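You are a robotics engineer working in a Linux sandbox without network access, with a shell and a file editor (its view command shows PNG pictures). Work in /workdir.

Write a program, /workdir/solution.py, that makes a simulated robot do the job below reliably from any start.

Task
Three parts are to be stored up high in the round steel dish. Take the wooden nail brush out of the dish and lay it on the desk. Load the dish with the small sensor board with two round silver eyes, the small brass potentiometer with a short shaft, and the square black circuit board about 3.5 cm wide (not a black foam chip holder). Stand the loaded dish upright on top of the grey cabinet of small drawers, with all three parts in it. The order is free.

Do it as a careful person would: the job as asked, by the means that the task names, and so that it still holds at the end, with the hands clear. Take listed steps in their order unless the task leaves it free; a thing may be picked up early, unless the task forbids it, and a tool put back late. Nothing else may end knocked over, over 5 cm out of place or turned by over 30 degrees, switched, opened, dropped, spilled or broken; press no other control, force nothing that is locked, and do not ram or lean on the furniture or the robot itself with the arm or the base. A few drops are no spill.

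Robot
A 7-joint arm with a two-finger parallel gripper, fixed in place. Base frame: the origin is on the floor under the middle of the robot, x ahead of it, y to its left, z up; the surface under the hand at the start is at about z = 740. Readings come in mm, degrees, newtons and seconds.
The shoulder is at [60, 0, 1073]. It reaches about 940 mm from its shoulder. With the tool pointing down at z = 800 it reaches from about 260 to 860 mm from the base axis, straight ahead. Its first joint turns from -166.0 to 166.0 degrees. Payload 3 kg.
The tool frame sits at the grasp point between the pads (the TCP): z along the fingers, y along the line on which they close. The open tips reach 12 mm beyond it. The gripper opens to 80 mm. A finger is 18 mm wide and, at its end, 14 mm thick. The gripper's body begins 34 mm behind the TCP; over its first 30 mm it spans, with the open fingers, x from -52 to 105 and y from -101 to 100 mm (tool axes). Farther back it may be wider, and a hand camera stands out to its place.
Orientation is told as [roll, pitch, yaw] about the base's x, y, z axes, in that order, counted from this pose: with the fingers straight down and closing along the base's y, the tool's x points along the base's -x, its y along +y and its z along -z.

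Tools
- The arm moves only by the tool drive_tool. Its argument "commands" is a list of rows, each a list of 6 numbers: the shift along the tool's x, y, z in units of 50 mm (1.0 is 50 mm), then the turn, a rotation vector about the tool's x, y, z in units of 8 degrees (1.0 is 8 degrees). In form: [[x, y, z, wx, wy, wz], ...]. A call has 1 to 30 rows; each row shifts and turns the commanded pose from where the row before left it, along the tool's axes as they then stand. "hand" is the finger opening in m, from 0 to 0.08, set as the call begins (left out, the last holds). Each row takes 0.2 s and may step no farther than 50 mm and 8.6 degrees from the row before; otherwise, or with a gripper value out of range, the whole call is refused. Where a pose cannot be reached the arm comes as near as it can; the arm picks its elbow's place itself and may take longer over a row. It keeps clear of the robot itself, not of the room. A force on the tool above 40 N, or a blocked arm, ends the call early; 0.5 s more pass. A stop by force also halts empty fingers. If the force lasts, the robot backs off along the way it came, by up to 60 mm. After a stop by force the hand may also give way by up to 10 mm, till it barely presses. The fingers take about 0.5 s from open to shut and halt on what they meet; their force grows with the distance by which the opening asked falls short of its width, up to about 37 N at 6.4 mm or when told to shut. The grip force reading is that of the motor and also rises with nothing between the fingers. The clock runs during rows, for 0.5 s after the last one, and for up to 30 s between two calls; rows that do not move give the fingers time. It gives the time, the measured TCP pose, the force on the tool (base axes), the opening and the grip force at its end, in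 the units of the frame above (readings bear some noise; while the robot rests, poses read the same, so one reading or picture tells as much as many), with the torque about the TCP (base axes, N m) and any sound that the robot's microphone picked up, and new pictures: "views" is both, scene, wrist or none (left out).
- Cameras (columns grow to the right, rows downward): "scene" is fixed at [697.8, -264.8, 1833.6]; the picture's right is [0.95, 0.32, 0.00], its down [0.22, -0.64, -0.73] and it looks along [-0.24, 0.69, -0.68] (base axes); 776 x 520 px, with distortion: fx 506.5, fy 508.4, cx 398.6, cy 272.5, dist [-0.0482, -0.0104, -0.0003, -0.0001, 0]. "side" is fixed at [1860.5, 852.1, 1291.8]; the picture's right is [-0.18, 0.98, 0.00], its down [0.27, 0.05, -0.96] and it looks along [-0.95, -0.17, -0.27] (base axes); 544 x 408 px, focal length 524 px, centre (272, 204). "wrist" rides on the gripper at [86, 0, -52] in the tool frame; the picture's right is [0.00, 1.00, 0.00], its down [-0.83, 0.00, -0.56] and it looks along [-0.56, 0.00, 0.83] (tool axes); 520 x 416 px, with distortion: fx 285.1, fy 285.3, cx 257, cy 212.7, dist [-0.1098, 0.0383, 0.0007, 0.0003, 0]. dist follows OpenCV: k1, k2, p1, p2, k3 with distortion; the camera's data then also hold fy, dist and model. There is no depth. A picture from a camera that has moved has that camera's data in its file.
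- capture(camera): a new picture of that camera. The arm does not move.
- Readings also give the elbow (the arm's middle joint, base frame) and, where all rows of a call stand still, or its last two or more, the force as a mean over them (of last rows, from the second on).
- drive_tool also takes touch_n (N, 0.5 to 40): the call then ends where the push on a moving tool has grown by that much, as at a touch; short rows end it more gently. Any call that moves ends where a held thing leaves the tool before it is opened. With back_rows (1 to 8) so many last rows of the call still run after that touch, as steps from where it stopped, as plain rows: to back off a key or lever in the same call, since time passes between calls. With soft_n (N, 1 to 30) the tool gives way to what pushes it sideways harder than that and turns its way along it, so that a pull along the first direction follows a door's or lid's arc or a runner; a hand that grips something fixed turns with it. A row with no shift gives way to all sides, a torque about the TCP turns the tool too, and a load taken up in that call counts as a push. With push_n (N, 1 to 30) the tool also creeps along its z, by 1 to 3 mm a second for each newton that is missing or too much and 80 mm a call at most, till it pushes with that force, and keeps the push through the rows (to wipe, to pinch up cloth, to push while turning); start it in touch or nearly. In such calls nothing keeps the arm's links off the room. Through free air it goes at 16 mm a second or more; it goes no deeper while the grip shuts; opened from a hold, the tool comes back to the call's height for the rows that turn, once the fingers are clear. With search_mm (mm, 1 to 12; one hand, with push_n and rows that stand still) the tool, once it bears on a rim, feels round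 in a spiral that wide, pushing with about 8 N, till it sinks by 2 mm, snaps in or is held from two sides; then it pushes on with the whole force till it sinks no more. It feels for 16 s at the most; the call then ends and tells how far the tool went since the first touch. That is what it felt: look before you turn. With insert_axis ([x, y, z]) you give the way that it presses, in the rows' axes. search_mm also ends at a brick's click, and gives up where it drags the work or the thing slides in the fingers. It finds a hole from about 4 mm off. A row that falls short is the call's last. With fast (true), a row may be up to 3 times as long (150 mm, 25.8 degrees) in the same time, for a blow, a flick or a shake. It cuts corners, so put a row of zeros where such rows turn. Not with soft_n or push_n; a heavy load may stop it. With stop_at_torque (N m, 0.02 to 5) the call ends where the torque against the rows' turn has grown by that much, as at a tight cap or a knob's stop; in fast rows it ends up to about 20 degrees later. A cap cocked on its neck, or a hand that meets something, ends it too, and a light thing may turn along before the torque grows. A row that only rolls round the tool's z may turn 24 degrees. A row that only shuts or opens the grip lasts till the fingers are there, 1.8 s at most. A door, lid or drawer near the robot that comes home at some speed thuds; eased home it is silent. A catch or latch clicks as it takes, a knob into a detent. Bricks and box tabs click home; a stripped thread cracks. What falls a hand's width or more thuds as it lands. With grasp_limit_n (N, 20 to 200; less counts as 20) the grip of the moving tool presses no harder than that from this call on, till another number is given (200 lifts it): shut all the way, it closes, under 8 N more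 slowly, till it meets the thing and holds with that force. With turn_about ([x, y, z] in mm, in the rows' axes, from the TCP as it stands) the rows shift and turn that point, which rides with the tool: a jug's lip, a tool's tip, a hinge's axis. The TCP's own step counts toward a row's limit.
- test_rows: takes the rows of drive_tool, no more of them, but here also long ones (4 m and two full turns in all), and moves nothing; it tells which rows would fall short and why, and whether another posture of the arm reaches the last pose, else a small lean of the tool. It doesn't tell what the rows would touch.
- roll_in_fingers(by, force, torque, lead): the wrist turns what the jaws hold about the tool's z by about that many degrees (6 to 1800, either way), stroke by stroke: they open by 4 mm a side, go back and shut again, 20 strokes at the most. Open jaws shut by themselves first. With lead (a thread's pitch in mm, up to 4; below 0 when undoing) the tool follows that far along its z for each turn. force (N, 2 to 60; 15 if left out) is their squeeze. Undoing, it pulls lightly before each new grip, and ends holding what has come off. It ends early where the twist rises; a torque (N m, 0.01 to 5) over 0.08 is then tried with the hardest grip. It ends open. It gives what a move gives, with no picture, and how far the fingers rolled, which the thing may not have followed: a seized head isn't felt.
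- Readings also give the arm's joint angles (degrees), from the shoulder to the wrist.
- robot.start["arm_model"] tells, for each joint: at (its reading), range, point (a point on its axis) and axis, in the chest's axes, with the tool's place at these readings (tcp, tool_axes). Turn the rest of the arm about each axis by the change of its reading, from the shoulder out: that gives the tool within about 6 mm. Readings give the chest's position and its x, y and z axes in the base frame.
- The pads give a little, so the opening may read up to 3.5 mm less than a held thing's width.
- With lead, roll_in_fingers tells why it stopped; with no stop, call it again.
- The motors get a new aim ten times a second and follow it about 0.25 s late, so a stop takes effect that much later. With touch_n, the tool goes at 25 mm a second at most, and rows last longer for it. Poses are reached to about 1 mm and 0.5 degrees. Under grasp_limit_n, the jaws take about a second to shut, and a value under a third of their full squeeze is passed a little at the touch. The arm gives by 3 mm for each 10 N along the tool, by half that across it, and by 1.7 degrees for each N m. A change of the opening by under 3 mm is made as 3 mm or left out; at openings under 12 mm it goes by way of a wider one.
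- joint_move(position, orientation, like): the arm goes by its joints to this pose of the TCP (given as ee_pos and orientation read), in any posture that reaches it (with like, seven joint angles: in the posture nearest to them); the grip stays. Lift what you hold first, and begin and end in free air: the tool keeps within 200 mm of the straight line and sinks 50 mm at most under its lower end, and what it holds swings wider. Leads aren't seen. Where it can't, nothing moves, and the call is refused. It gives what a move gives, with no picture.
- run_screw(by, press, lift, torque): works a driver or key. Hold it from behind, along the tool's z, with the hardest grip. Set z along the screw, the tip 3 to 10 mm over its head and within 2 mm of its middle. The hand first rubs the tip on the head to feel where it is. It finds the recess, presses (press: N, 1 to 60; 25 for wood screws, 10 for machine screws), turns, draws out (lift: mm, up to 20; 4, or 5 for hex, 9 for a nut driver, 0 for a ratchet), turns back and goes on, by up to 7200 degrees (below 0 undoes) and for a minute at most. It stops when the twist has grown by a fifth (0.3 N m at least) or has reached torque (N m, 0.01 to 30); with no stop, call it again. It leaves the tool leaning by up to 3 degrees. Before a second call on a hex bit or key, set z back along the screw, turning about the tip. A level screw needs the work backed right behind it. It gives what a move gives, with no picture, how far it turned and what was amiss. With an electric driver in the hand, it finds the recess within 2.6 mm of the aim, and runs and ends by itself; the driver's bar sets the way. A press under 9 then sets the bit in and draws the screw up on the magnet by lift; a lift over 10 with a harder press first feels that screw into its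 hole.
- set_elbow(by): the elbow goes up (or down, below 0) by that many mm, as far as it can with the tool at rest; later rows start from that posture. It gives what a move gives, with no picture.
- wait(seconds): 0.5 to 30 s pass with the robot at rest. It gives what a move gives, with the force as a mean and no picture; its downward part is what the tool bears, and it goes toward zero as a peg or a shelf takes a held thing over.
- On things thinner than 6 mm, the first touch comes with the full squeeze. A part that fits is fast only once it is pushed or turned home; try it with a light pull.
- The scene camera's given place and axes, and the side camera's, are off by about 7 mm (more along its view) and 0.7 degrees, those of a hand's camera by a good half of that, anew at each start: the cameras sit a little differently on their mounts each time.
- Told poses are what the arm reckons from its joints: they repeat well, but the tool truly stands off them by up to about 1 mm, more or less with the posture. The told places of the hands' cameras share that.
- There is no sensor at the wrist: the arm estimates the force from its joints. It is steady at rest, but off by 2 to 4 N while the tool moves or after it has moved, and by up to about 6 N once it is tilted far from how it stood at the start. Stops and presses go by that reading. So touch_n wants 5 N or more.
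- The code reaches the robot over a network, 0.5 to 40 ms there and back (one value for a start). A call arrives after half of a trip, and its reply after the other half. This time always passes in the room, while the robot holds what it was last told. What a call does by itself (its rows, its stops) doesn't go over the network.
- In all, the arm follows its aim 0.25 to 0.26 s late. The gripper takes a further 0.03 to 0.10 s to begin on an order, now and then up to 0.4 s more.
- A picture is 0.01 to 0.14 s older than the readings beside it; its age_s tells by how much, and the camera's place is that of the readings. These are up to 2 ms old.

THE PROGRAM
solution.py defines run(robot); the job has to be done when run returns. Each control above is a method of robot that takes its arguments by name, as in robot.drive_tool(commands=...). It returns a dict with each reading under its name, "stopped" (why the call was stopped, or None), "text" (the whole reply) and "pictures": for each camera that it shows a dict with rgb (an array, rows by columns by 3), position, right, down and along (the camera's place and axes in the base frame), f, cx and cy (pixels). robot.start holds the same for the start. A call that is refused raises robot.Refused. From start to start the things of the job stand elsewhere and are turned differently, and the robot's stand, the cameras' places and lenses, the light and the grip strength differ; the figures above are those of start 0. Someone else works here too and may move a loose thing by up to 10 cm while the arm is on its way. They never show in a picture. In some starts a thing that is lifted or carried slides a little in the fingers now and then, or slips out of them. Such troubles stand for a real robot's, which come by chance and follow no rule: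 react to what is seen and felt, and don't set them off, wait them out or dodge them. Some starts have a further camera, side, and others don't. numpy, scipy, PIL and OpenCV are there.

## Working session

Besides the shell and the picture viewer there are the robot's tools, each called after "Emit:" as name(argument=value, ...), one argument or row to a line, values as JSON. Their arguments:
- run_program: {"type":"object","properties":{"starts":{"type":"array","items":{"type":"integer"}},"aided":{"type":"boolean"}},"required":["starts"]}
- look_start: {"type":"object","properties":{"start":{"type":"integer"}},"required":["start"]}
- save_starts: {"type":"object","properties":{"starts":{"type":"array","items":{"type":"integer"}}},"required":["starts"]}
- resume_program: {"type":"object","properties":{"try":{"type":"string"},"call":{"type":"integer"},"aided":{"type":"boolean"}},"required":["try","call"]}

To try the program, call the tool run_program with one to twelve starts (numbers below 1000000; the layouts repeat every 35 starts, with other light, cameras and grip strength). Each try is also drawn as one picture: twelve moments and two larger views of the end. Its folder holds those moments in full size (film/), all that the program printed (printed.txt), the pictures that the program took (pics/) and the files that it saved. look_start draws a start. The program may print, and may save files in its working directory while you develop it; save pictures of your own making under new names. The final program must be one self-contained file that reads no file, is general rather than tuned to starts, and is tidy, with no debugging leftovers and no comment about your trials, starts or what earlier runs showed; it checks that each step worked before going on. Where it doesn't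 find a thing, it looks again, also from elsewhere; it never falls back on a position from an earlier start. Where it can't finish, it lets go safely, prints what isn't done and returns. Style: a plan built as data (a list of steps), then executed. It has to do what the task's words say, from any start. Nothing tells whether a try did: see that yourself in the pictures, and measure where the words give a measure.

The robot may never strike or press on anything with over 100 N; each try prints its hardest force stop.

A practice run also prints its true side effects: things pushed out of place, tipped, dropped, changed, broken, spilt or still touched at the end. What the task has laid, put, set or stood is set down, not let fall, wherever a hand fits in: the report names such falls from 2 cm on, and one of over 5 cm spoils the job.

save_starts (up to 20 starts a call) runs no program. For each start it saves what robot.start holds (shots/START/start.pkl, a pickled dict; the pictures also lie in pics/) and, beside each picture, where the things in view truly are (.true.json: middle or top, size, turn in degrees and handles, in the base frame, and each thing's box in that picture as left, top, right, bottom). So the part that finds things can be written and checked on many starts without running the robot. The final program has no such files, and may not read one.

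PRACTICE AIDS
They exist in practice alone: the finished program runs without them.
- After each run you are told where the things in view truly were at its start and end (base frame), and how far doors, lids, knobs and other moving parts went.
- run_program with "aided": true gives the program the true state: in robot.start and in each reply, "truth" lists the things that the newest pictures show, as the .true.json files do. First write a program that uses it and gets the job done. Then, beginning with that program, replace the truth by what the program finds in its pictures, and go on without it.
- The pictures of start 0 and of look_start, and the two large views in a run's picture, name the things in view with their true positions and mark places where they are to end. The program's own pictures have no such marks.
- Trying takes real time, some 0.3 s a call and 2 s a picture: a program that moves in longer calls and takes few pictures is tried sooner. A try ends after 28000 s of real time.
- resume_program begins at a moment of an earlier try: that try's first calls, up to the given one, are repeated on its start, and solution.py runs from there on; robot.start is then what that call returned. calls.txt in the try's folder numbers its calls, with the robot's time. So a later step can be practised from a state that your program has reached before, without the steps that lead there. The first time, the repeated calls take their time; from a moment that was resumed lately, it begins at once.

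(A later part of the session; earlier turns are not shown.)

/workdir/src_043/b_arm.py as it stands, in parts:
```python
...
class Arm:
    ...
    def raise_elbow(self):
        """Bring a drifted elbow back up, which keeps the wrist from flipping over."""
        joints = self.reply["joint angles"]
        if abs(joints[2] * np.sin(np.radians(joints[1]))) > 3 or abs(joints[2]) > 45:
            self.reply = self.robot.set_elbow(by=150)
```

```bash
cd /workdir && sed -n 860,1292p solution.py
```

```text
    def survey(self):
        """Take pictures of all of the desk that is within reach, from above everything on it."""
        spots, count = self.desk_within_reach(), 8 if self.desk else 6
        spots = kmeans2(spots, spots[(2 * np.arange(count) + 1) * len(spots) // (2 * count)], minit="matrix")[0]
        pictures = []
        for spot, turn in zip(spots[np.argsort(-self.model.bearing(spots))], itertools.cycle((-20, 60, 10, 90))):
            self.go_to_view(np.r_[spot, DESK_Z], 470, self.ABOVE_ALL, turn)
            pictures.append(self.picture())
        if not self.desk:
            self.wood = wood_colour(np.vstack([picture["rgb"] for picture, _, _ in pictures]))
            self.mount = mount_shift([View(picture, self.wood) for picture, _, _ in pictures], *pictures[-1][1:])
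        self.overview.clear()
        self.overview.extend(self.view_from(*picture) for picture in pictures)
        self.desk = Desk(self.grid, self.overview)
        for view in self.overview:
            self.desk.carve(view)
        for sighting in self.known.values():
            self.desk.clear(sighting)

    def note(self, thing, sighting):
        self.known[thing] = sighting
        self.desk.clear(sighting)

    def showings(self, thing, views, ground=DESK_Z):
        """The shapes that the thing may show, each with the views to match it in and the least score.

        Once handled it may lie any way up, and is told from the clutter on the desk by being new there.
        """
        yield thing.shape, views, thing.least_score
        if thing.fallen and thing in self.clutter_before:
            if ground == DESK_Z:
                clutter = self.with_known(self.clutter_before[thing], thing)
                views = [view.apart_from(self.desk.covered(view, clutter)) for view in views]
            yield from ((shape, views, thing.fallen_score) for shape in thing.fallen)

    def spot(self, thing, views, near, half):
        """The thing's sighting within half of near, or None."""
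        return best_of(fit for shape, shown, least in self.showings(thing, views, near[2])
                       for fit in shape.search(shown, near, half, least))

    def inspect(self, thing, place):
        """Look for the thing round about a place, from close by and from farther off; True if it is there."""
        close = 175 + 1.4 * thing.shape.radius
        for distance in (close, close + 120):
            self.go_to_view(place + thing.shape.height * UP, distance, slant=thing.slant)
            sighting = self.spot(thing, self.look(), place, 130)
            fallen = sighting and sighting.shape is not thing.shape
            if fallen or sighting and (distance > close or np.linalg.norm(sighting.place - place) > 45):
                self.go_to_view(sighting.place + thing.shape.height * UP, close, slant=thing.slant)
                sighting = self.spot(thing, self.look(), sighting.place, 10 if fallen else 130)
            if sighting:
                self.note(thing, sighting)
                return True
        return False

    def guesses(self, thing, views, beyond):
        """Places on the desk, or so far beyond the wood, that look like the thing, the likeliest first."""
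        def allowed(points):
            return (self.model.radius(points) < REACH + 80) & (self.desk.away[self.grid.cells(points)] < beyond)

        found = [(fit.score / least, fit.place) for shape, shown, least in self.showings(thing, views)
                 for fit in shape.find(shown, np.r_[self.grid.middle, DESK_Z], REACH + 80, allowed)]
        return [place for merit, place in sorted(found, key=lambda guess: -guess[0])[:4] if merit > 0.55]

    def follow_guesses(self, thing):
        return any(self.inspect(thing, place) for place in self.guesses(thing, self.overview, 12))

    def room_on_cabinet(self, place):
        """How far the place lies within the edge of the cabinet's top."""
        cabinet = self.known[CABINET]
        return (cabinet.shape.corners.max(0) - np.abs((place - cabinet.place) @ turn_z(cabinet.yaw)))[:2].min()

    def ground(self, place):
        """The point under the place, on the cabinet or else on the desk."""
        return np.r_[place[:2], DESK_Z + CABINET.shape.height * (self.room_on_cabinet(place) > 0)]

    def is_still_there(self, thing):
        return thing in self.known and self.inspect(thing, self.ground(self.known[thing].place))

    def search(self, thing):
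        """Look where the overview suggests; take a new one if that fails, or if the thing has moved since."""
        if thing not in self.known and self.follow_guesses(thing):
            return True
        self.survey()
        return self.follow_guesses(thing)

    def locate(self, thing):
        if not self.is_still_there(thing) and not self.search(thing):
            raise Trouble(f"the {thing.name} is not to be seen")

    def confirm(self, thing):
        """A last look from where the hand is; gives how far the thing lies from where it was expected."""
        before, views = self.known[thing], self.look()
        yaws = before.yaw + np.arange(-18, 19, 6.0)
        now = best_of(shape.refine(shown, shape.fit(shown, before.place, 26, 2.0, yaws))
                      for shape, shown, _ in self.showings(thing, views, before.place[2]))
        least = 0.8 * min(thing.least_score, before.score)
        share = views[0].share_seen(now.corners() + RIM_HEIGHT * UP) if thing is DISH else 1
        if now.score < least * max(share, 0.35) or np.linalg.norm(now.place - before.place) > 15:
            raise Trouble(f"the {thing.name} is no longer where it was")
        self.note(thing, now)
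        return now.place - before.place

    def contents(self):
        """The cells of the dish's smooth floor on which something lies, in the newest picture."""
        place, view = self.known[DISH].place, self.recent[-1]
        detail = view.flatten(view.detail, Grid(place, 100, self.BOWL.step), place[2] + FLOOR_HEIGHT + 6)
        floor = self.BOWL.distances(self.BOWL.middle) < FLOOR_RADIUS - 8
        marked = floor & (detail > 0.011 + 3 * np.percentile(detail[floor], 25))
        return ndimage.binary_opening(ndimage.binary_fill_holes(ndimage.binary_closing(marked, disc(2))), disc(1))


# ---------------------------------------------------------------- the job

def backed_off(poses, distance):
    return shifted(poses, -distance * axes_of(poses)[..., 2])


class Job(Workplace):
    """The steps of the plan. Each raises Trouble if it did not work, and can then be begun again."""

    HOVER = 58.0

    def __init__(self, robot):
        super().__init__(robot)
        self.done, self.sweep, self.misses = {(Job.make_room, DISH)}, [], []
        self.grasp = self.taken = None

    def rim_grasps(self, dish):
        side, sign = combinations(range(0, 360, 10), (-1, 1))
        places = dish.place + RIM_GRIP[0] * heading(side) + RIM_GRIP[1] * UP
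        poses = np.column_stack([places, -sign * WALL_LEAN, 0 * side, side - 90 * sign])
        shelving = {roll: self.shelf_poses(roll)[1].min() for roll in (-WALL_LEAN, WALL_LEAN)}
        return poses, np.full(len(poses), DISH.play), np.array([shelving[roll] for roll in poses[:, 3]])

    @staticmethod
    def top_grasps(thing, sighting):
        """Grasps from above.

        Pins may stick in a pad. A leaning pad rides over a thin edge unless it meets it square and near its middle.
        """
        thin = thing.thin and sighting.shape is thing.shape
        slides = (-10, -6, 0, 6, 10) if thin else (-6, 0, 6)
        turn, pitch, slide = combinations(range(0, 360, 15), range(-20, 21, 5), slides)
        places = sighting.place + slide[:, None] * heading(sighting.yaw + turn)
        poses = backed_off(np.column_stack([places, 0 * turn, pitch, sighting.yaw + turn]), 8)
        poses[:, 2] += thing.tip_height + sighting.place[2] - in_base(poses, finger_points(0))[..., 2].min(1)
        openings = np.ptp(thing.shape.corners @ heading(turn + 90).T, axis=0) + thing.play
        openings += 2 * thing.pins * np.abs(heading(turn)[:, 1])
        askew, crosswise = np.abs((turn + 45) % 90 - 45), (turn + 45) % 180 >= 90
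        costs = np.abs(pitch) / 10 + np.abs(slide) / 8 + (askew / 12) ** 2 + (3 + thing.pins) * crosswise
        costs += thin * (np.abs(pitch) / 7 + 6 * (pitch != 0) * ((askew > 0) | (np.abs(slide) > 6)))
        return poses, openings, np.where(openings < OPEN, costs, np.inf)

    def grasps(self, thing):
        """Poses that take hold of the thing, the openings that they need, and their costs, high after a failure."""
        sighting = self.known[thing]
        poses, openings, costs = self.rim_grasps(sighting) if thing is DISH else self.top_grasps(thing, sighting)
        costs += self.model.strain(poses) + self.model.strain(backed_off(poses, self.HOVER))
        for miss in self.misses:
            near = np.linalg.norm(poses[:, :3] - miss[:3], axis=1) < 25
            likeness = near * (axes_of(poses)[..., 1] @ axes_of(miss)[:, 1])
            same, mirrored = likeness > 0.9, likeness < -0.9
            costs, openings = costs + 7 * same + 4 * mirrored, np.minimum(openings + 7 * (same | mirrored), OPEN)
        return poses, openings, costs + self.crowding(poses, openings, self.reliefs(without=thing))

    def pick_up(self, thing):
        poses, openings, costs = self.grasps(thing)
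        choice = self.go_to_best(backed_off(poses, self.HOVER), costs)
        self.misses.append(poses[choice])
        self.arm.set_fingers(openings[choice])
        self.confirm(thing)
        grasp = self.grasps(thing)[0][choice]
        self.arm.move(backed_off(grasp, self.HOVER - 6))
        if self.arm.feel(grasp) and self.arm.pose[2] > grasp[2] + thing.leeway:
            raise Trouble(f"the hand met something over the {thing.name}")
        self.clutter_before[thing] = self.desk.clutter()
        self.arm.set_fingers(0)
        if not thing.widths[0] < self.arm.width < thing.widths[1]:
            self.let_go(openings[choice])
            raise Trouble(f"the fingers missed the {thing.name}")
        self.misses.pop()
        self.carried, self.grasp, self.taken = thing, self.arm.pose, self.known.pop(thing)
        corners = np.vstack([self.taken.place, self.taken.corners(), (self.taken.corners() + self.taken.place) / 2])
        self.load_points = (corners - self.grasp[:3]) @ axes_of(self.grasp)
        self.arm.holding = True
        self.arm.move(shifted(self.grasp, max(45, thing.hang - 38) * UP), step=12)

    def let_go(self, opening):
        self.arm.move(shifted(self.arm.pose, 0.8 * UP))
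        self.arm.set_fingers(opening)
        self.arm.move(backed_off(self.arm.pose, self.HOVER), step=12)

    def carry_over(self, places, costs, opening, height):
        """Carry the held thing to over the best of these places, and give the pose that would set it down there."""
        tilts = [0] if self.carried is DISH else range(-20, 21, 10)
        index, tilt, yaw = combinations(range(len(places)), tilts, range(0, 360, 20))
        index = index.astype(int)
        poses = np.column_stack([places[index], self.grasp[3:] + np.column_stack([0 * yaw, tilt, yaw])])
        poses[:, :3] -= axes_of(poses) @ self.load_points[0]
        costs = costs[index] + np.abs(tilt) / 10 + np.abs(self.model.unwound(poses)[:, 5] - self.arm.pose[5]) / 150
        costs += self.model.strain(poses) + self.crowding(poses, opening, self.reliefs())
        choice = self.go_to_best(shifted(poses, height * UP), costs)
        return poses[choice], places[index[choice]]

    def set_down(self, pose, opening):
        """Lower the held thing until it rests, and let go of it."""
        self.arm.move(np.r_[pose[:2], self.arm.pose[2], pose[3:]])
        touched = any(self.arm.feel(shifted(pose, -depth * UP)) for depth in (12, 30))
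        early = self.arm.pose[2] > pose[2] + 20
        if early and self.carried is BRUSH:
            self.lay_over()
            self.let_go(opening)
        if early or not touched:
            raise Trouble("it did not come to rest where it should")
        self.let_go(opening)
        self.carried = None

    def left_under(self, pose):
        """Where the thing that was last held is to be expected, if it left the hand at this pose."""
        place = self.ground(in_base(pose, self.load_points)[0])
        return replace(self.taken, place=place, yaw=self.taken.yaw + pose[5] - self.grasp[5])

    def lay_over(self):
        """Draw the hand along under a light push, so that what hangs from it turns flat about its lower end."""
        self.arm.move(shifted(self.arm.pose, 8 * UP + 40 * heading(self.arm.pose[5])))
        self.arm.drive([Arm.REST] * 4 + [[0.08, 0, 0, 0, 0, 0]] * 18 + [Arm.REST] * 26, push_n=10)

    def wipe_off(self, pose, opening):
        """Feel whether the part just let go of clings to a pad, and if so rub it off where it was to lie."""
        for wider in (4, 8):
            self.arm.set_fingers(0)
            if self.arm.width < 2:
                return
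            self.arm.feel(shifted(pose, -12 * UP))
            self.arm.set_fingers(opening + wider)
            rub = [[0, side, 0, 0, 0, 0] for side in (-0.03, 0.03, 0.03, -0.03) for _ in range(4)]
            self.arm.drive([Arm.REST] * 8 + rub, push_n=10)
            self.arm.drive(self.arm.rows_to(backed_off(self.arm.pose, self.HOVER), step=12))

    def shelf_poses(self, roll):
        """Poses that stand the dish, held by its rim with this roll, on the cabinet, and their costs."""
        cabinet = self.known[CABINET]
        along, yaw = combinations(range(-100, 101, 20), range(0, 360, 10))
        places = cabinet.place + along[:, None] * heading(cabinet.yaw) + CABINET.shape.height * UP
        places += RIM_GRIP[0] * heading(yaw - 90 * np.sign(roll)) + RIM_GRIP[1] * UP
        poses = np.column_stack([places, np.full(len(yaw), roll), 0 * yaw, yaw])
        return poses, self.model.strain(poses) + self.model.strain(shifted(poses, 40 * UP)) + np.abs(along) / 100

    def find_cabinet(self, cabinet):
        """Sweep the desk from high up, then measure the likeliest plain top from two sides."""
        def view_of(place, distance, turn=None):
            top = np.r_[place[:2], DESK_Z + cabinet.shape.height]
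            self.go_to_view(top, distance, self.ABOVE_ALL + 20, turn, strict=0.03)
            return self.look()[0]

        bearings = self.model.bearing(self.desk_within_reach())
        for bearing in np.linspace(*np.percentile(bearings, (8, 92)).clip(-88, 88), 4 + len(self.sweep) // 4):
            with suppress(Trouble):
                self.sweep.append(view_of(self.model.shoulder + 720 * heading(bearing), 470, turn=0))
        for place in self.guesses(cabinet, self.sweep, 140):
            sighting = self.spot(cabinet, [view_of(place, 380), view_of(place, 440)], place, 150)
            if sighting:
                self.sweep.clear()
                return self.note(cabinet, sighting)
        raise Trouble("the cabinet is not to be seen")

    def unload(self, brush):
        if not self.arm.holding:
            self.locate(DISH)
            floor = self.known[DISH].place + FLOOR_HEIGHT * UP
            inside = self.BOWL.area(self.contents()) > 300 and self.spot(brush, self.recent[-1:], floor, 40)
            self.note(brush, inside) if inside else self.locate(brush)
            if np.linalg.norm(self.known[brush].place - floor) < FLOOR_RADIUS:
                self.known[brush].place[2] = floor[2]
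            self.pick_up(brush)
        opening = self.arm.width + brush.play
        pose, place = self.carry_over(*self.free_places(), opening, brush.hang - 24)
        view, under = self.look()[0], Grid(place, 50, 2.0)
        if view.flatten(view.looks["solid"] * view.looks["rough"] * view.seen, under, DESK_Z).mean() > 0.015:
            self.desk.empty[:, self.grid.draw([under.points().reshape(-1, 2)]) > 0.5] = False
            raise Trouble("something lies where the brush was to go")
        self.set_down(pose, opening)
        self.known[brush] = self.left_under(pose)
        self.confirm(brush)

    def free_places(self):
        """Bare places on the desk for the carried thing, not far from the dish's place, and their costs."""
        bare = np.isinf(self.reliefs()[0].tops[0]) & self.desk.core
        to_dish = self.grid.distances(self.known.get(DISH, self.taken).place)
        room = np.minimum(ndimage.distance_transform_edt(bare) * self.grid.step, to_dish - RIM_RADIUS - 25)
        costs = to_dish / 300 - np.minimum(room, 120) / 15
        costs = np.where(self.desk.middle & (room > self.carried.shape.radius + 7), costs, np.inf)[::6, ::6].ravel()
        best = np.argsort(costs)[:40]
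        spots = self.grid.points()[::6, ::6].reshape(-1, 2)[best]
        return np.column_stack([spots, np.full(len(best), DESK_Z)]), costs[best]

    def make_room(self, dish):
        """Stand the dish elsewhere, after its rim has been found to hide a part or to be in the fingers' way."""
        if not self.arm.holding:
            self.locate(dish)
            self.pick_up(dish)
        pose, _ = self.carry_over(*self.free_places(), dish.play, 45)
        self.set_down(pose, dish.play)
        self.known[dish] = self.left_under(pose)
        self.misses.clear()
        self.locate(dish)
        self.cover = self.contents()

    def has_gained(self, part):
        """Look into the dish; True if it holds something new that is large enough to be the part."""
        self.locate(DISH)
        contents = self.contents()
        new = contents & ~ndimage.binary_dilation(self.cover, disc(2))
        gained = self.BOWL.area(new) > 0.5 * part.area
        self.cover |= contents & gained
        return gained

    def fetch(self, part, seen):
        """Take the part up, unless it is unseen or the dish has to be moved off it first."""
        gap = np.linalg.norm(self.known[part].place - self.known[DISH].place) if part in self.known else np.inf
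        if gap < RIM_RADIUS + 60 and (not seen or self.grasps(part)[2].min() > 6):
            self.done.discard((Job.make_room, DISH))
            raise Trouble("the dish's rim is in the way")
        if not seen:
            raise Trouble(f"the {part.name} is not to be seen")
        self.pick_up(part)

    def load(self, part):
        if self.arm.holding:
            self.locate(DISH)
        else:
            seen = self.is_still_there(part)
            if not seen and part in self.clutter_before and self.has_gained(part):
                return
            self.fetch(part, seen or self.search(part))
        rims, _, rim_costs = self.grasps(DISH)
        offsets = lattice(range(-32, 33, 8), range(-32, 33, 8), [FLOOR_HEIGHT])
        offsets = offsets[np.hypot(*offsets[:, :2].T) < 35]
        places, opening = self.known[DISH].place + offsets, self.arm.width + 10
        spread = np.linalg.norm(places - rims[np.argmin(rim_costs), :3], axis=1) + np.linalg.norm(offsets, axis=1)
        pose, _ = self.carry_over(places, -spread / 25, opening, 65)
        pose = shifted(pose, self.confirm(DISH))
        footprint = self.BOWL.draw([in_base(pose, self.load_points) - self.known[DISH].place]) > 0.5
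        self.set_down(pose, opening)
        self.wipe_off(pose, opening)
        if not self.has_gained(part):
            raise Trouble(f"the {part.name} is not to be seen in the dish")
        self.cover |= footprint

    def look_for_spills(self, dish):
        """If the dish has been in the hand over the desk, parts that have jumped out have to be loaded anew."""
        if dish not in self.clutter_before or self.known[dish].place[2] > DESK_Z:
            return
        self.locate(dish)
        self.cover = self.contents()
        self.survey()
        for part in PARTS:
            self.clutter_before[part] = self.clutter_before[dish]
            if self.inspect(part, self.known[dish].place) or self.follow_guesses(part):
                print(f"The {part.name} lies on the desk again.")
                self.done.discard((Job.load, part))

    def shelve(self, dish):
        if not self.arm.holding:
            self.locate(dish)
            self.pick_up(dish)
        poses, costs = self.shelf_poses(np.sign(self.grasp[3]) * WALL_LEAN)
        pose = poses[self.go_to_best(shifted(poses, 40 * UP), costs)]
        self.set_down(pose, dish.play)
        self.known[dish] = self.left_under(pose)

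    def check_shelf(self, dish):
        """The dish has to stand well within the cabinet's top, as full as it was."""
        if not self.is_still_there(dish):
            raise Trouble("the dish is not to be seen on the cabinet")
        if self.room_on_cabinet(self.known[dish].place) < FLOOR_RADIUS:
            self.done.discard((Job.shelve, dish))
            raise Trouble("the dish stands over the cabinet's edge")
        if self.BOWL.area(self.contents()) < 0.9 * sum(part.area for part in PARTS):
            raise Trouble("the parts are not all to be seen in the dish")

    def recover(self):
        """Note where a lost thing is to be looked for, and get clear."""
        if self.carried and not self.arm.holding:
            self.known[self.carried] = self.left_under(self.arm.pose)
            self.done.discard((Job.look_for_spills, self.carried))
            self.carried = None
        self.arm.raise_elbow()
        self.arm.move(shifted(self.arm.pose, 30 * UP))

    def put_back(self):
        """Set a held thing down where it was taken from, or else where it is."""
        if self.arm.holding:
            with suppress(Trouble):
                self.go_to_best([shifted(self.grasp, 45 * UP)], [0])
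            self.arm.feel(np.r_[self.arm.pose[:2], DESK_Z, self.arm.pose[3:]])
            self.let_go(self.arm.width + 15)


Step = namedtuple("Step", "words action thing")
PLAN = [
    Step("survey the desk", lambda job, _: job.survey(), None),
    Step("find the cabinet", Job.find_cabinet, CABINET),
    Step("lay the nail brush on the desk", Job.unload, BRUSH),
    Step("move the dish off a part, if need be", Job.make_room, DISH),
    *(Step(f"put the {part.name} in the dish", Job.load, part) for part in PARTS),
    Step("see that nothing is spilt", Job.look_for_spills, DISH),
    Step("stand the dish on the cabinet", Job.shelve, DISH),
    Step("check the dish on the cabinet", Job.check_shelf, DISH),
]
TRIES = 8


def run(robot):
    job, tries, failures = Job(robot), Counter(), (Trouble, robot.Refused)
    while left := [step for step in PLAN if (step.action, step.thing) not in job.done]:
        step = left[0]
        if tries[step] == TRIES:
            with suppress(*failures):
                job.put_back()
            print("Not done: " + "; ".join(step.words for step in left) + ".")
            return
        tries[step] += 1
        try:
            step.action(job, step.thing)
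            job.done.add((step.action, step.thing))
        except failures as trouble:
            print(f"Trying to {step.words}: {trouble}.")
            with suppress(*failures):
                job.recover()
    print("Done: the brush lies on the desk and the loaded dish stands on the cabinet.")
```

```bash
cd /workdir && tail -c 120 src/b_arm.py | cat -A | tail -5; head -4 src/c_view.py | cat -A; python3 - <<'E'
import re
p='src/b_arm.py'
s=open(p).read()
open(p,'w').write(s.rstrip('\n')+'\n')
E
./mk.sh; python3 - <<'E'
import re
s=open('/workdir/solution.py').read()
print([s[:m.start()].count('\n')+1 for m in re.finditer(r'\n\n\n\n',s)])
i=s.index('set_elbow'); print(s[i-60:i+140])
E
md5sum solution.py; cp solution.py solution_final_candidate.py
```

```text
[2] * np.sin(np.radians(joints[1]))) > 3 or abs(joints[2]) > 45:$
            self.reply = self.robot.set_elbow(by=150)$
$
$
$
# ---------------------------------------------------------------- pictures$
$
1291 solution.py
[]
or abs(joints[2]) > 45:
            self.reply = self.robot.set_elbow(by=150)


# ---------------------------------------------------------------- pictures

def colour_channels(rgb):
    """Warmth (re
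3fdcf73878b6d477f571de79c94fe01c  solution.py
```

Emit:
run_program(
  starts=[165,166,167,168,169,170],
)

```text
start 165: the program ran to its end; ended at 330 s after 194 calls; force stops 0; side effects: none; picture: runs/045_start165/film.png
truly, at the start (base frame, mm): nail brush middle [250.0, 390.0, 771.0], turned 0.0 degrees; electronics desk top [530.0, 500.0, 740.0], turned 0.0 degrees; distance sensor middle [474.0, 320.0, 747.0], turned -90.0 degrees; parts dish top [250.0, 390.0, 754.0], turned 0.0 degrees; brass potentiometer middle [358.0, 345.0, 748.0], turned -121.0 degrees; stepper driver board middle [508.0, 477.0, 744.0], turned 124.0 degrees; steel parts dish middle [250.0, 390.0, 761.0], turned 0.0 degrees; small parts cabinet top top [40.0, 885.0, 1040.0], turned 0.0 degrees
truly, at the end (base frame, mm): nail brush middle [606.0, 378.0, 757.0], turned 0.0 degrees; electronics desk top [530.0, 500.0, 740.0], turned 0.0 degrees; distance sensor middle [68.0, 870.0, 1061.0], turned 73.0 degrees; parts dish top [44.0, 880.0, 1054.0], turned 164.0 degrees; brass potentiometer middle [42.0, 917.0, 1063.0], turned -179.0 degrees; stepper driver board middle [18.0, 867.0, 1058.0], turned -168.0 degrees; steel parts dish middle [44.0, 880.0, 1061.0], turned 164.0 degrees; small parts cabinet top top [40.0, 885.0, 1040.0], turned 0.0 degrees; driver chip middle [21.0, 874.0, 1061.0], turned -168.0 degrees; brass potentiometer shaft middle [31.0, 912.0, 1062.0], turned to 0.0 degrees (shut 0.0, open 300.0); brass spacer middle [20.0, 830.0, 978.0], turned -6.0 degrees; trimmer middle [61.0, 832.0, 975.0], turned -10.0 degrees; brass spacer middle [-8.0, 830.0, 978.0], turned 0.0 degrees; trimmer middle [88.0, 832.0, 975.0], turned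 8.0 degrees; top third small parts cabinet drawer middle [89.0, 880.0, 988.0], slid to 0.0 (shut 0.0, open 125.0); top second small parts cabinet drawer middle [-8.0, 880.0, 988.0], slid to 0.0 (shut 0.0, open 125.0)
truly, parts that move: top second small parts cabinet drawer slides from 0 (shut) to 125 (open) mm: 0 at the start, 0 to 0 on the way, 0 at the end; top left small parts cabinet drawer slides from 0 (shut) to 125 (open) mm: 0 at the start, 0 to 0 on the way, 0 at the end; top third small parts cabinet drawer slides from 0 (shut) to 125 (open) mm: 0 at the start, 0 to 0 on the way, 0 at the end; second second small parts cabinet drawer slides from 0 (shut) to 125 (open) mm: 0 at the start, 0 to 0 on the way, 0 at the end; second left small parts cabinet drawer slides from 0 (shut) to 125 (open) mm: 0 at the start, 0 to 0 on the way, 0 at the end; second third small parts cabinet drawer slides from 0 (shut) to 125 (open) mm: 0 at the start, 0 to 0 on the way, 0 at the end; top right small parts cabinet drawer slides from 0 (shut) to 125 (open) mm: 0 at the start, 0 to 0 on the way, 0 at the end; third second small parts cabinet drawer slides from 0 (shut) to 125 (open) mm: 0 at the start, 0 to 0 on the way, 0 at the end
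Done: the brush lies on the desk and the loaded dish stands on the cabinet.

start 166: the program ran to its end; ended at 308 s after 183 calls; force stops 0; side effects: none; picture: runs/045_start166/film.png
truly, at the start (base frame, mm): nail brush middle [170.0, -382.0, 771.0], turned -135.0 degrees; electronics desk top [50.0, -658.0, 740.0], turned -135.0 degrees; distance sensor middle [94.0, -575.0, 747.0], turned 41.0 degrees; parts dish top [170.0, -382.0, 754.0], turned -135.0 degrees; brass potentiometer middle [-14.0, -417.0, 748.0], turned -146.0 degrees; stepper driver board middle [-10.0, -568.0, 744.0], turned 104.0 degrees; steel parts dish middle [170.0, -382.0, 761.0], turned -135.0 degrees; small parts cabinet top top [668.0, -583.0, 1040.0], turned -135.0 degrees
truly, at the end (base frame, mm): nail brush middle [-115.0, -658.0, 757.0], turned -135.0 degrees; electronics desk top [50.0, -658.0, 740.0], turned -135.0 degrees; distance sensor middle [673.0, -558.0, 1061.0], turned -30.0 degrees; parts dish top [667.0, -577.0, 1054.0], turned 155.0 degrees; brass potentiometer middle [687.0, -599.0, 1062.0], turned -137.0 degrees; stepper driver board middle [648.0, -588.0, 1058.0], turned 34.0 degrees; steel parts dish middle [667.0, -577.0, 1061.0], turned 155.0 degrees; small parts cabinet top top [668.0, -583.0, 1040.0], turned -135.0 degrees; driver chip middle [648.0, -596.0, 1061.0], turned 34.0 degrees; brass potentiometer shaft middle [682.0, -609.0, 1062.0], turned to 0.0 degrees (shut 0.0, open 300.0); brass spacer middle [644.0, -529.0, 978.0], turned -141.0 degrees; brass spacer middle [663.0, -510.0, 978.0], turned -135.0 degrees; top second small parts cabinet drawer middle [699.0, -545.0, 988.0], slid to 0.0 (shut 0.0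, open 125.0); brass spacer middle [683.0, -490.0, 978.0], turned -135.0 degrees; trimmer middle [616.0, -561.0, 975.0], turned -145.0 degrees; spare relay middle [713.0, -462.0, 978.0], turned -141.0 degrees
truly, parts that move: top second small parts cabinet drawer slides from 0 (shut) to 125 (open) mm: 0 at the start, 0 to 0 on the way, 0 at the end; top left small parts cabinet drawer slides from 0 (shut) to 125 (open) mm: 0 at the start, 0 to 0 on the way, 0 at the end; top third small parts cabinet drawer slides from 0 (shut) to 125 (open) mm: 0 at the start, 0 to 0 on the way, 0 at the end; top right small parts cabinet drawer slides from 0 (shut) to 125 (open) mm: 0 at the start, 0 to 0 on the way, 0 at the end; second right small parts cabinet drawer slides from 0 (shut) to 125 (open) mm: 0 at the start, 0 to 0 on the way, 0 at the end; second third small parts cabinet drawer slides from 0 (shut) to 125 (open) mm: 0 at the start, 0 to 0 on the way, 0 at the end; voltage dial turns from 0 (shut) to 270 (open) degrees: 0 at the start, 0 to 0 on the way, 0 at the end; supply power key slides from 0 (shut) to 2 (open) mm: -0 at the start, -0 to -0 on the way, -0 at the end
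Done: the brush lies on the desk and the loaded dish stands on the cabinet.

start 167: the program ran to its end; ended at 306 s after 181 calls; force stops 0; side effects: none; picture: runs/045_start167/film.png
truly, at the start (base frame, mm): nail brush middle [200.0, 390.0, 771.0], turned 0.0 degrees; electronics desk top [480.0, 500.0, 740.0], turned 0.0 degrees; distance sensor middle [546.0, 338.0, 747.0], turned -148.0 degrees; parts dish top [200.0, 390.0, 754.0], turned 0.0 degrees; brass potentiometer middle [358.0, 434.0, 748.0], turned -137.0 degrees; stepper driver board middle [465.0, 486.0, 744.0], turned -26.0 degrees; steel parts dish middle [200.0, 390.0, 761.0], turned 0.0 degrees; small parts cabinet top top [-10.0, 885.0, 1040.0], turned 0.0 degrees
truly, at the end (base frame, mm): nail brush middle [698.0, 376.0, 757.0], turned 0.0 degrees; electronics desk top [480.0, 500.0, 740.0], turned 0.0 degrees; distance sensor middle [-19.0, 881.0, 1061.0], turned 133.0 degrees; parts dish top [-7.0, 885.0, 1054.0], turned -79.0 degrees; brass potentiometer middle [28.0, 860.0, 1062.0], turned 64.0 degrees; stepper driver board middle [14.0, 905.0, 1058.0], turned -141.0 degrees; steel parts dish middle [-7.0, 885.0, 1061.0], turned -79.0 degrees; small parts cabinet top top [-10.0, 885.0, 1040.0], turned 0.0 degrees; brass potentiometer shaft middle [29.0, 872.0, 1062.0], turned to 0.0 degrees (shut 0.0, open 300.0); black jumper cap middle [3.0, 899.0, 1061.0], turned -141.0 degrees; driver chip middle [13.0, 913.0, 1061.0], turned -141.0 degrees; brass spacer middle [-30.0, 830.0, 978.0], turned -6.0 degrees; trimmer middle [11.0, 832.0, 975.0], turned -10.0 degrees; top third small parts cabinet drawer middle [39.0, 880.0, 988.0], slid to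 0.0 (shut 0.0, open 125.0); trimmer middle [38.0, 832.0, 975.0], turned 8.0 degrees; brass spacer middle [-58.0, 830.0, 978.0], turned 0.0 degrees
truly, parts that move: top third small parts cabinet drawer slides from 0 (shut) to 125 (open) mm: 0 at the start, 0 to 0 on the way, 0 at the end; top right small parts cabinet drawer slides from 0 (shut) to 125 (open) mm: 0 at the start, 0 to 0 on the way, 0 at the end; supply power key slides from 0 (shut) to 2 (open) mm: -0 at the start, -0 to -0 on the way, -0 at the end; voltage dial turns from 0 (shut) to 270 (open) degrees: 0 at the start, 0 to 0 on the way, 0 at the end; second right small parts cabinet drawer slides from 0 (shut) to 125 (open) mm: 0 at the start, 0 to 0 on the way, 0 at the end; fan rotor turns from 0 (shut) to 360 (open) degrees: 0 at the start, 0 to 0 on the way, 0 at the end; top second small parts cabinet drawer slides from 0 (shut) to 125 (open) mm: 0 at the start, 0 to 0 on the way, 0 at the end; top left small parts cabinet drawer slides from 0 (shut) to 125 (open) mm: 0 at the start, 0 to 0 on the way, 0 at the end
Done: the brush lies on the desk and the loaded dish stands on the cabinet.

start 168: the program ran to its end; ended at 386 s after 229 calls; force stops 0; side effects: none; picture: runs/045_start168/film.png
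truly, at the start (base frame, mm): nail brush middle [200.0, 390.0, 771.0], turned 0.0 degrees; electronics desk top [480.0, 500.0, 740.0], turned 0.0 degrees; distance sensor middle [389.0, 321.0, 747.0], turned -83.0 degrees; parts dish top [200.0, 390.0, 754.0], turned 0.0 degrees; brass potentiometer middle [325.0, 339.0, 748.0], turned 152.0 degrees; stepper driver board middle [630.0, 314.0, 744.0], turned -98.0 degrees; steel parts dish middle [200.0, 390.0, 761.0], turned 0.0 degrees; small parts cabinet top top [-10.0, 885.0, 1040.0], turned 0.0 degrees
truly, at the end (base frame, mm): nail brush middle [509.0, 401.0, 757.0], turned 0.0 degrees; electronics desk top [480.0, 500.0, 740.0], turned 0.0 degrees; distance sensor middle [21.0, 872.0, 1061.0], turned 87.0 degrees; parts dish top [-12.0, 879.0, 1054.0], turned 174.0 degrees; brass potentiometer middle [-16.0, 902.0, 1062.0], turned 22.0 degrees; stepper driver board middle [-24.0, 862.0, 1058.0], turned 28.0 degrees; steel parts dish middle [-12.0, 879.0, 1061.0], turned 174.0 degrees; small parts cabinet top top [-10.0, 885.0, 1040.0], turned 0.0 degrees; driver chip middle [-26.0, 855.0, 1061.0], turned 28.0 degrees; black jumper cap middle [-13.0, 866.0, 1061.0], turned 28.0 degrees; brass potentiometer shaft middle [-8.0, 910.0, 1062.0], turned to 0.0 degrees (shut 0.0, open 300.0); brass spacer middle [-30.0, 830.0, 978.0], turned -6.0 degrees; trimmer middle [11.0, 832.0, 975.0], turned -10.0 degrees; trimmer middle [38.0, 832.0, 975.0], turned 8.0 degrees; brass spacer middle [-58.0, 830.0, 978.0], turned 0.0 degrees; top third small parts cabinet drawer middle [39.0, 880.0, 988.0], slid to 0.0 (shut 0.0, open 125.0)
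truly, parts that move: top second small parts cabinet drawer slides from 0 (shut) to 125 (open) mm: 0 at the start, 0 to 0 on the way, 0 at the end; top left small parts cabinet drawer slides from 0 (shut) to 125 (open) mm: 0 at the start, 0 to 0 on the way, 0 at the end; top third small parts cabinet drawer slides from 0 (shut) to 125 (open) mm: 0 at the start, 0 to 0 on the way, 0 at the end; second second small parts cabinet drawer slides from 0 (shut) to 125 (open) mm: 0 at the start, 0 to 0 on the way, 0 at the end; second left small parts cabinet drawer slides from 0 (shut) to 125 (open) mm: 0 at the start, 0 to 0 on the way, 0 at the end; second third small parts cabinet drawer slides from 0 (shut) to 125 (open) mm: 0 at the start, 0 to 0 on the way, 0 at the end; top right small parts cabinet drawer slides from 0 (shut) to 125 (open) mm: 0 at the start, 0 to 0 on the way, 0 at the end; supply power key slides from 0 (shut) to 2 (open) mm: -0 at the start, -0 to -0 on the way, -0 at the end
Trying to lay the nail brush on the desk: it slipped out of the fingers.
Trying to put the black board in the dish: it slipped out of the fingers.
Done: the brush lies on the desk and the loaded dish stands on the cabinet.

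start 169: the program ran to its end; ended at 304 s after 178 calls; force stops 0; side effects: none; picture: runs/045_start169/film.png
truly, at the start (base frame, mm): nail brush middle [200.0, 390.0, 771.0], turned 0.0 degrees; electronics desk top [480.0, 500.0, 740.0], turned 0.0 degrees; distance sensor middle [585.0, 347.0, 747.0], turned 34.0 degrees; parts dish top [200.0, 390.0, 754.0], turned 0.0 degrees; brass potentiometer middle [370.0, 332.0, 748.0], turned 178.0 degrees; stepper driver board middle [620.0, 448.0, 744.0], turned -48.0 degrees; steel parts dish middle [200.0, 390.0, 761.0], turned 0.0 degrees; small parts cabinet top top [-10.0, 885.0, 1040.0], turned 0.0 degrees
truly, at the end (base frame, mm): nail brush middle [457.0, 401.0, 757.0], turned 0.0 degrees; electronics desk top [480.0, 500.0, 740.0], turned 0.0 degrees; distance sensor middle [-33.0, 857.0, 1061.0], turned -31.0 degrees; parts dish top [-15.0, 878.0, 1054.0], turned -83.0 degrees; brass potentiometer middle [17.0, 873.0, 1065.0], turned 64.0 degrees; stepper driver board middle [-13.0, 897.0, 1058.0], turned -111.0 degrees; steel parts dish middle [-15.0, 878.0, 1061.0], turned -83.0 degrees; small parts cabinet top top [-10.0, 885.0, 1040.0], turned 0.0 degrees; black jumper cap middle [-19.0, 887.0, 1061.0], turned -111.0 degrees; driver chip middle [-17.0, 904.0, 1061.0], turned -111.0 degrees; brass spacer middle [-30.0, 830.0, 978.0], turned -6.0 degrees; trimmer middle [11.0, 832.0, 975.0], turned -10.0 degrees; brass spacer middle [-58.0, 830.0, 978.0], turned 0.0 degrees; top third small parts cabinet drawer middle [39.0, 880.0, 988.0], slid to 0.0 (shut 0.0, open 125.0); trimmer middle [38.0, 832.0, 975.0], turned 8.0 degrees; top second small parts cabinet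 drawer middle [-58.0, 880.0, 988.0], slid to 0.0 (shut 0.0, open 125.0)
truly, parts that move: top second small parts cabinet drawer slides from 0 (shut) to 125 (open) mm: 0 at the start, 0 to 0 on the way, 0 at the end; top left small parts cabinet drawer slides from 0 (shut) to 125 (open) mm: 0 at the start, 0 to 0 on the way, 0 at the end; top third small parts cabinet drawer slides from 0 (shut) to 125 (open) mm: 0 at the start, 0 to 0 on the way, 0 at the end; second second small parts cabinet drawer slides from 0 (shut) to 125 (open) mm: 0 at the start, 0 to 0 on the way, 0 at the end; second left small parts cabinet drawer slides from 0 (shut) to 125 (open) mm: 0 at the start, 0 to 0 on the way, 0 at the end; second third small parts cabinet drawer slides from 0 (shut) to 125 (open) mm: 0 at the start, 0 to 0 on the way, 0 at the end; top right small parts cabinet drawer slides from 0 (shut) to 125 (open) mm: 0 at the start, 0 to 0 on the way, 0 at the end; supply power key slides from 0 (shut) to 2 (open) mm: -0 at the start, -0 to -0 on the way, -0 at the end
Done: the brush lies on the desk and the loaded dish stands on the cabinet.

start 170: the program ran to its end; ended at 366 s after 215 calls; force stops 0; side effects: none; picture: runs/045_start170/film.png
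truly, at the start (base frame, mm): nail brush middle [200.0, 390.0, 771.0], turned 0.0 degrees; electronics desk top [480.0, 500.0, 740.0], turned 0.0 degrees; distance sensor middle [501.0, 290.0, 747.0], turned -174.0 degrees; parts dish top [200.0, 390.0, 754.0], turned 0.0 degrees; brass potentiometer middle [568.0, 454.0, 748.0], turned 80.0 degrees; stepper driver board middle [683.0, 293.0, 744.0], turned -91.0 degrees; steel parts dish middle [200.0, 390.0, 761.0], turned 0.0 degrees; small parts cabinet top top [-10.0, 885.0, 1040.0], turned 0.0 degrees
truly, at the end (base frame, mm): nail brush middle [435.0, 400.0, 757.0], turned 0.0 degrees; electronics desk top [480.0, 500.0, 740.0], turned 0.0 degrees; distance sensor middle [-26.0, 886.0, 1061.0], turned 53.0 degrees; parts dish top [-7.0, 878.0, 1054.0], turned -109.0 degrees; brass potentiometer middle [-12.0, 839.0, 1062.0], turned -7.0 degrees; stepper driver board middle [24.0, 879.0, 1058.0], turned 168.0 degrees; steel parts dish middle [-7.0, 878.0, 1061.0], turned -109.0 degrees; small parts cabinet top top [-10.0, 885.0, 1040.0], turned 0.0 degrees; brass potentiometer shaft middle [0.0, 842.0, 1062.0], turned to 0.0 degrees (shut 0.0, open 300.0); driver chip middle [30.0, 884.0, 1061.0], turned 168.0 degrees; brass spacer middle [-30.0, 830.0, 978.0], turned -6.0 degrees; trimmer middle [11.0, 832.0, 975.0], turned -10.0 degrees; trimmer middle [38.0, 832.0, 975.0], turned 8.0 degrees; brass spacer middle [-58.0, 830.0, 978.0], turned 0.0 degrees; top third small parts cabinet drawer middle [39.0, 880.0, 988.0], slid to 0.0 (shut 0.0, open 125.0); top second small parts cabinet drawer middle [-58.0, 880.0, 988.0], slid to 0.0 (shut 0.0, open 125.0)
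truly, parts that move: top third small parts cabinet drawer slides from 0 (shut) to 125 (open) mm: 0 at the start, 0 to 0 on the way, 0 at the end; top second small parts cabinet drawer slides from 0 (shut) to 125 (open) mm: 0 at the start, 0 to 0 on the way, 0 at the end; top right small parts cabinet drawer slides from 0 (shut) to 125 (open) mm: 0 at the start, 0 to 0 on the way, 0 at the end; second third small parts cabinet drawer slides from 0 (shut) to 125 (open) mm: 0 at the start, 0 to 0 on the way, 0 at the end; top left small parts cabinet drawer slides from 0 (shut) to 125 (open) mm: 0 at the start, 0 to 0 on the way, 0 at the end; second right small parts cabinet drawer slides from 0 (shut) to 125 (open) mm: 0 at the start, 0 to 0 on the way, 0 at the end; voltage dial turns from 0 (shut) to 270 (open) degrees: 0 at the start, 0 to 0 on the way, 0 at the end; supply power key slides from 0 (shut) to 2 (open) mm: -0 at the start, -0 to -0 on the way, -0 at the end
Trying to put the sensor board in the dish: the sensor board is no longer where it was.
Trying to put the black board in the dish: it slipped out of the fingers.
Done: the brush lies on the desk and the loaded dish stands on the cabinet.
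```

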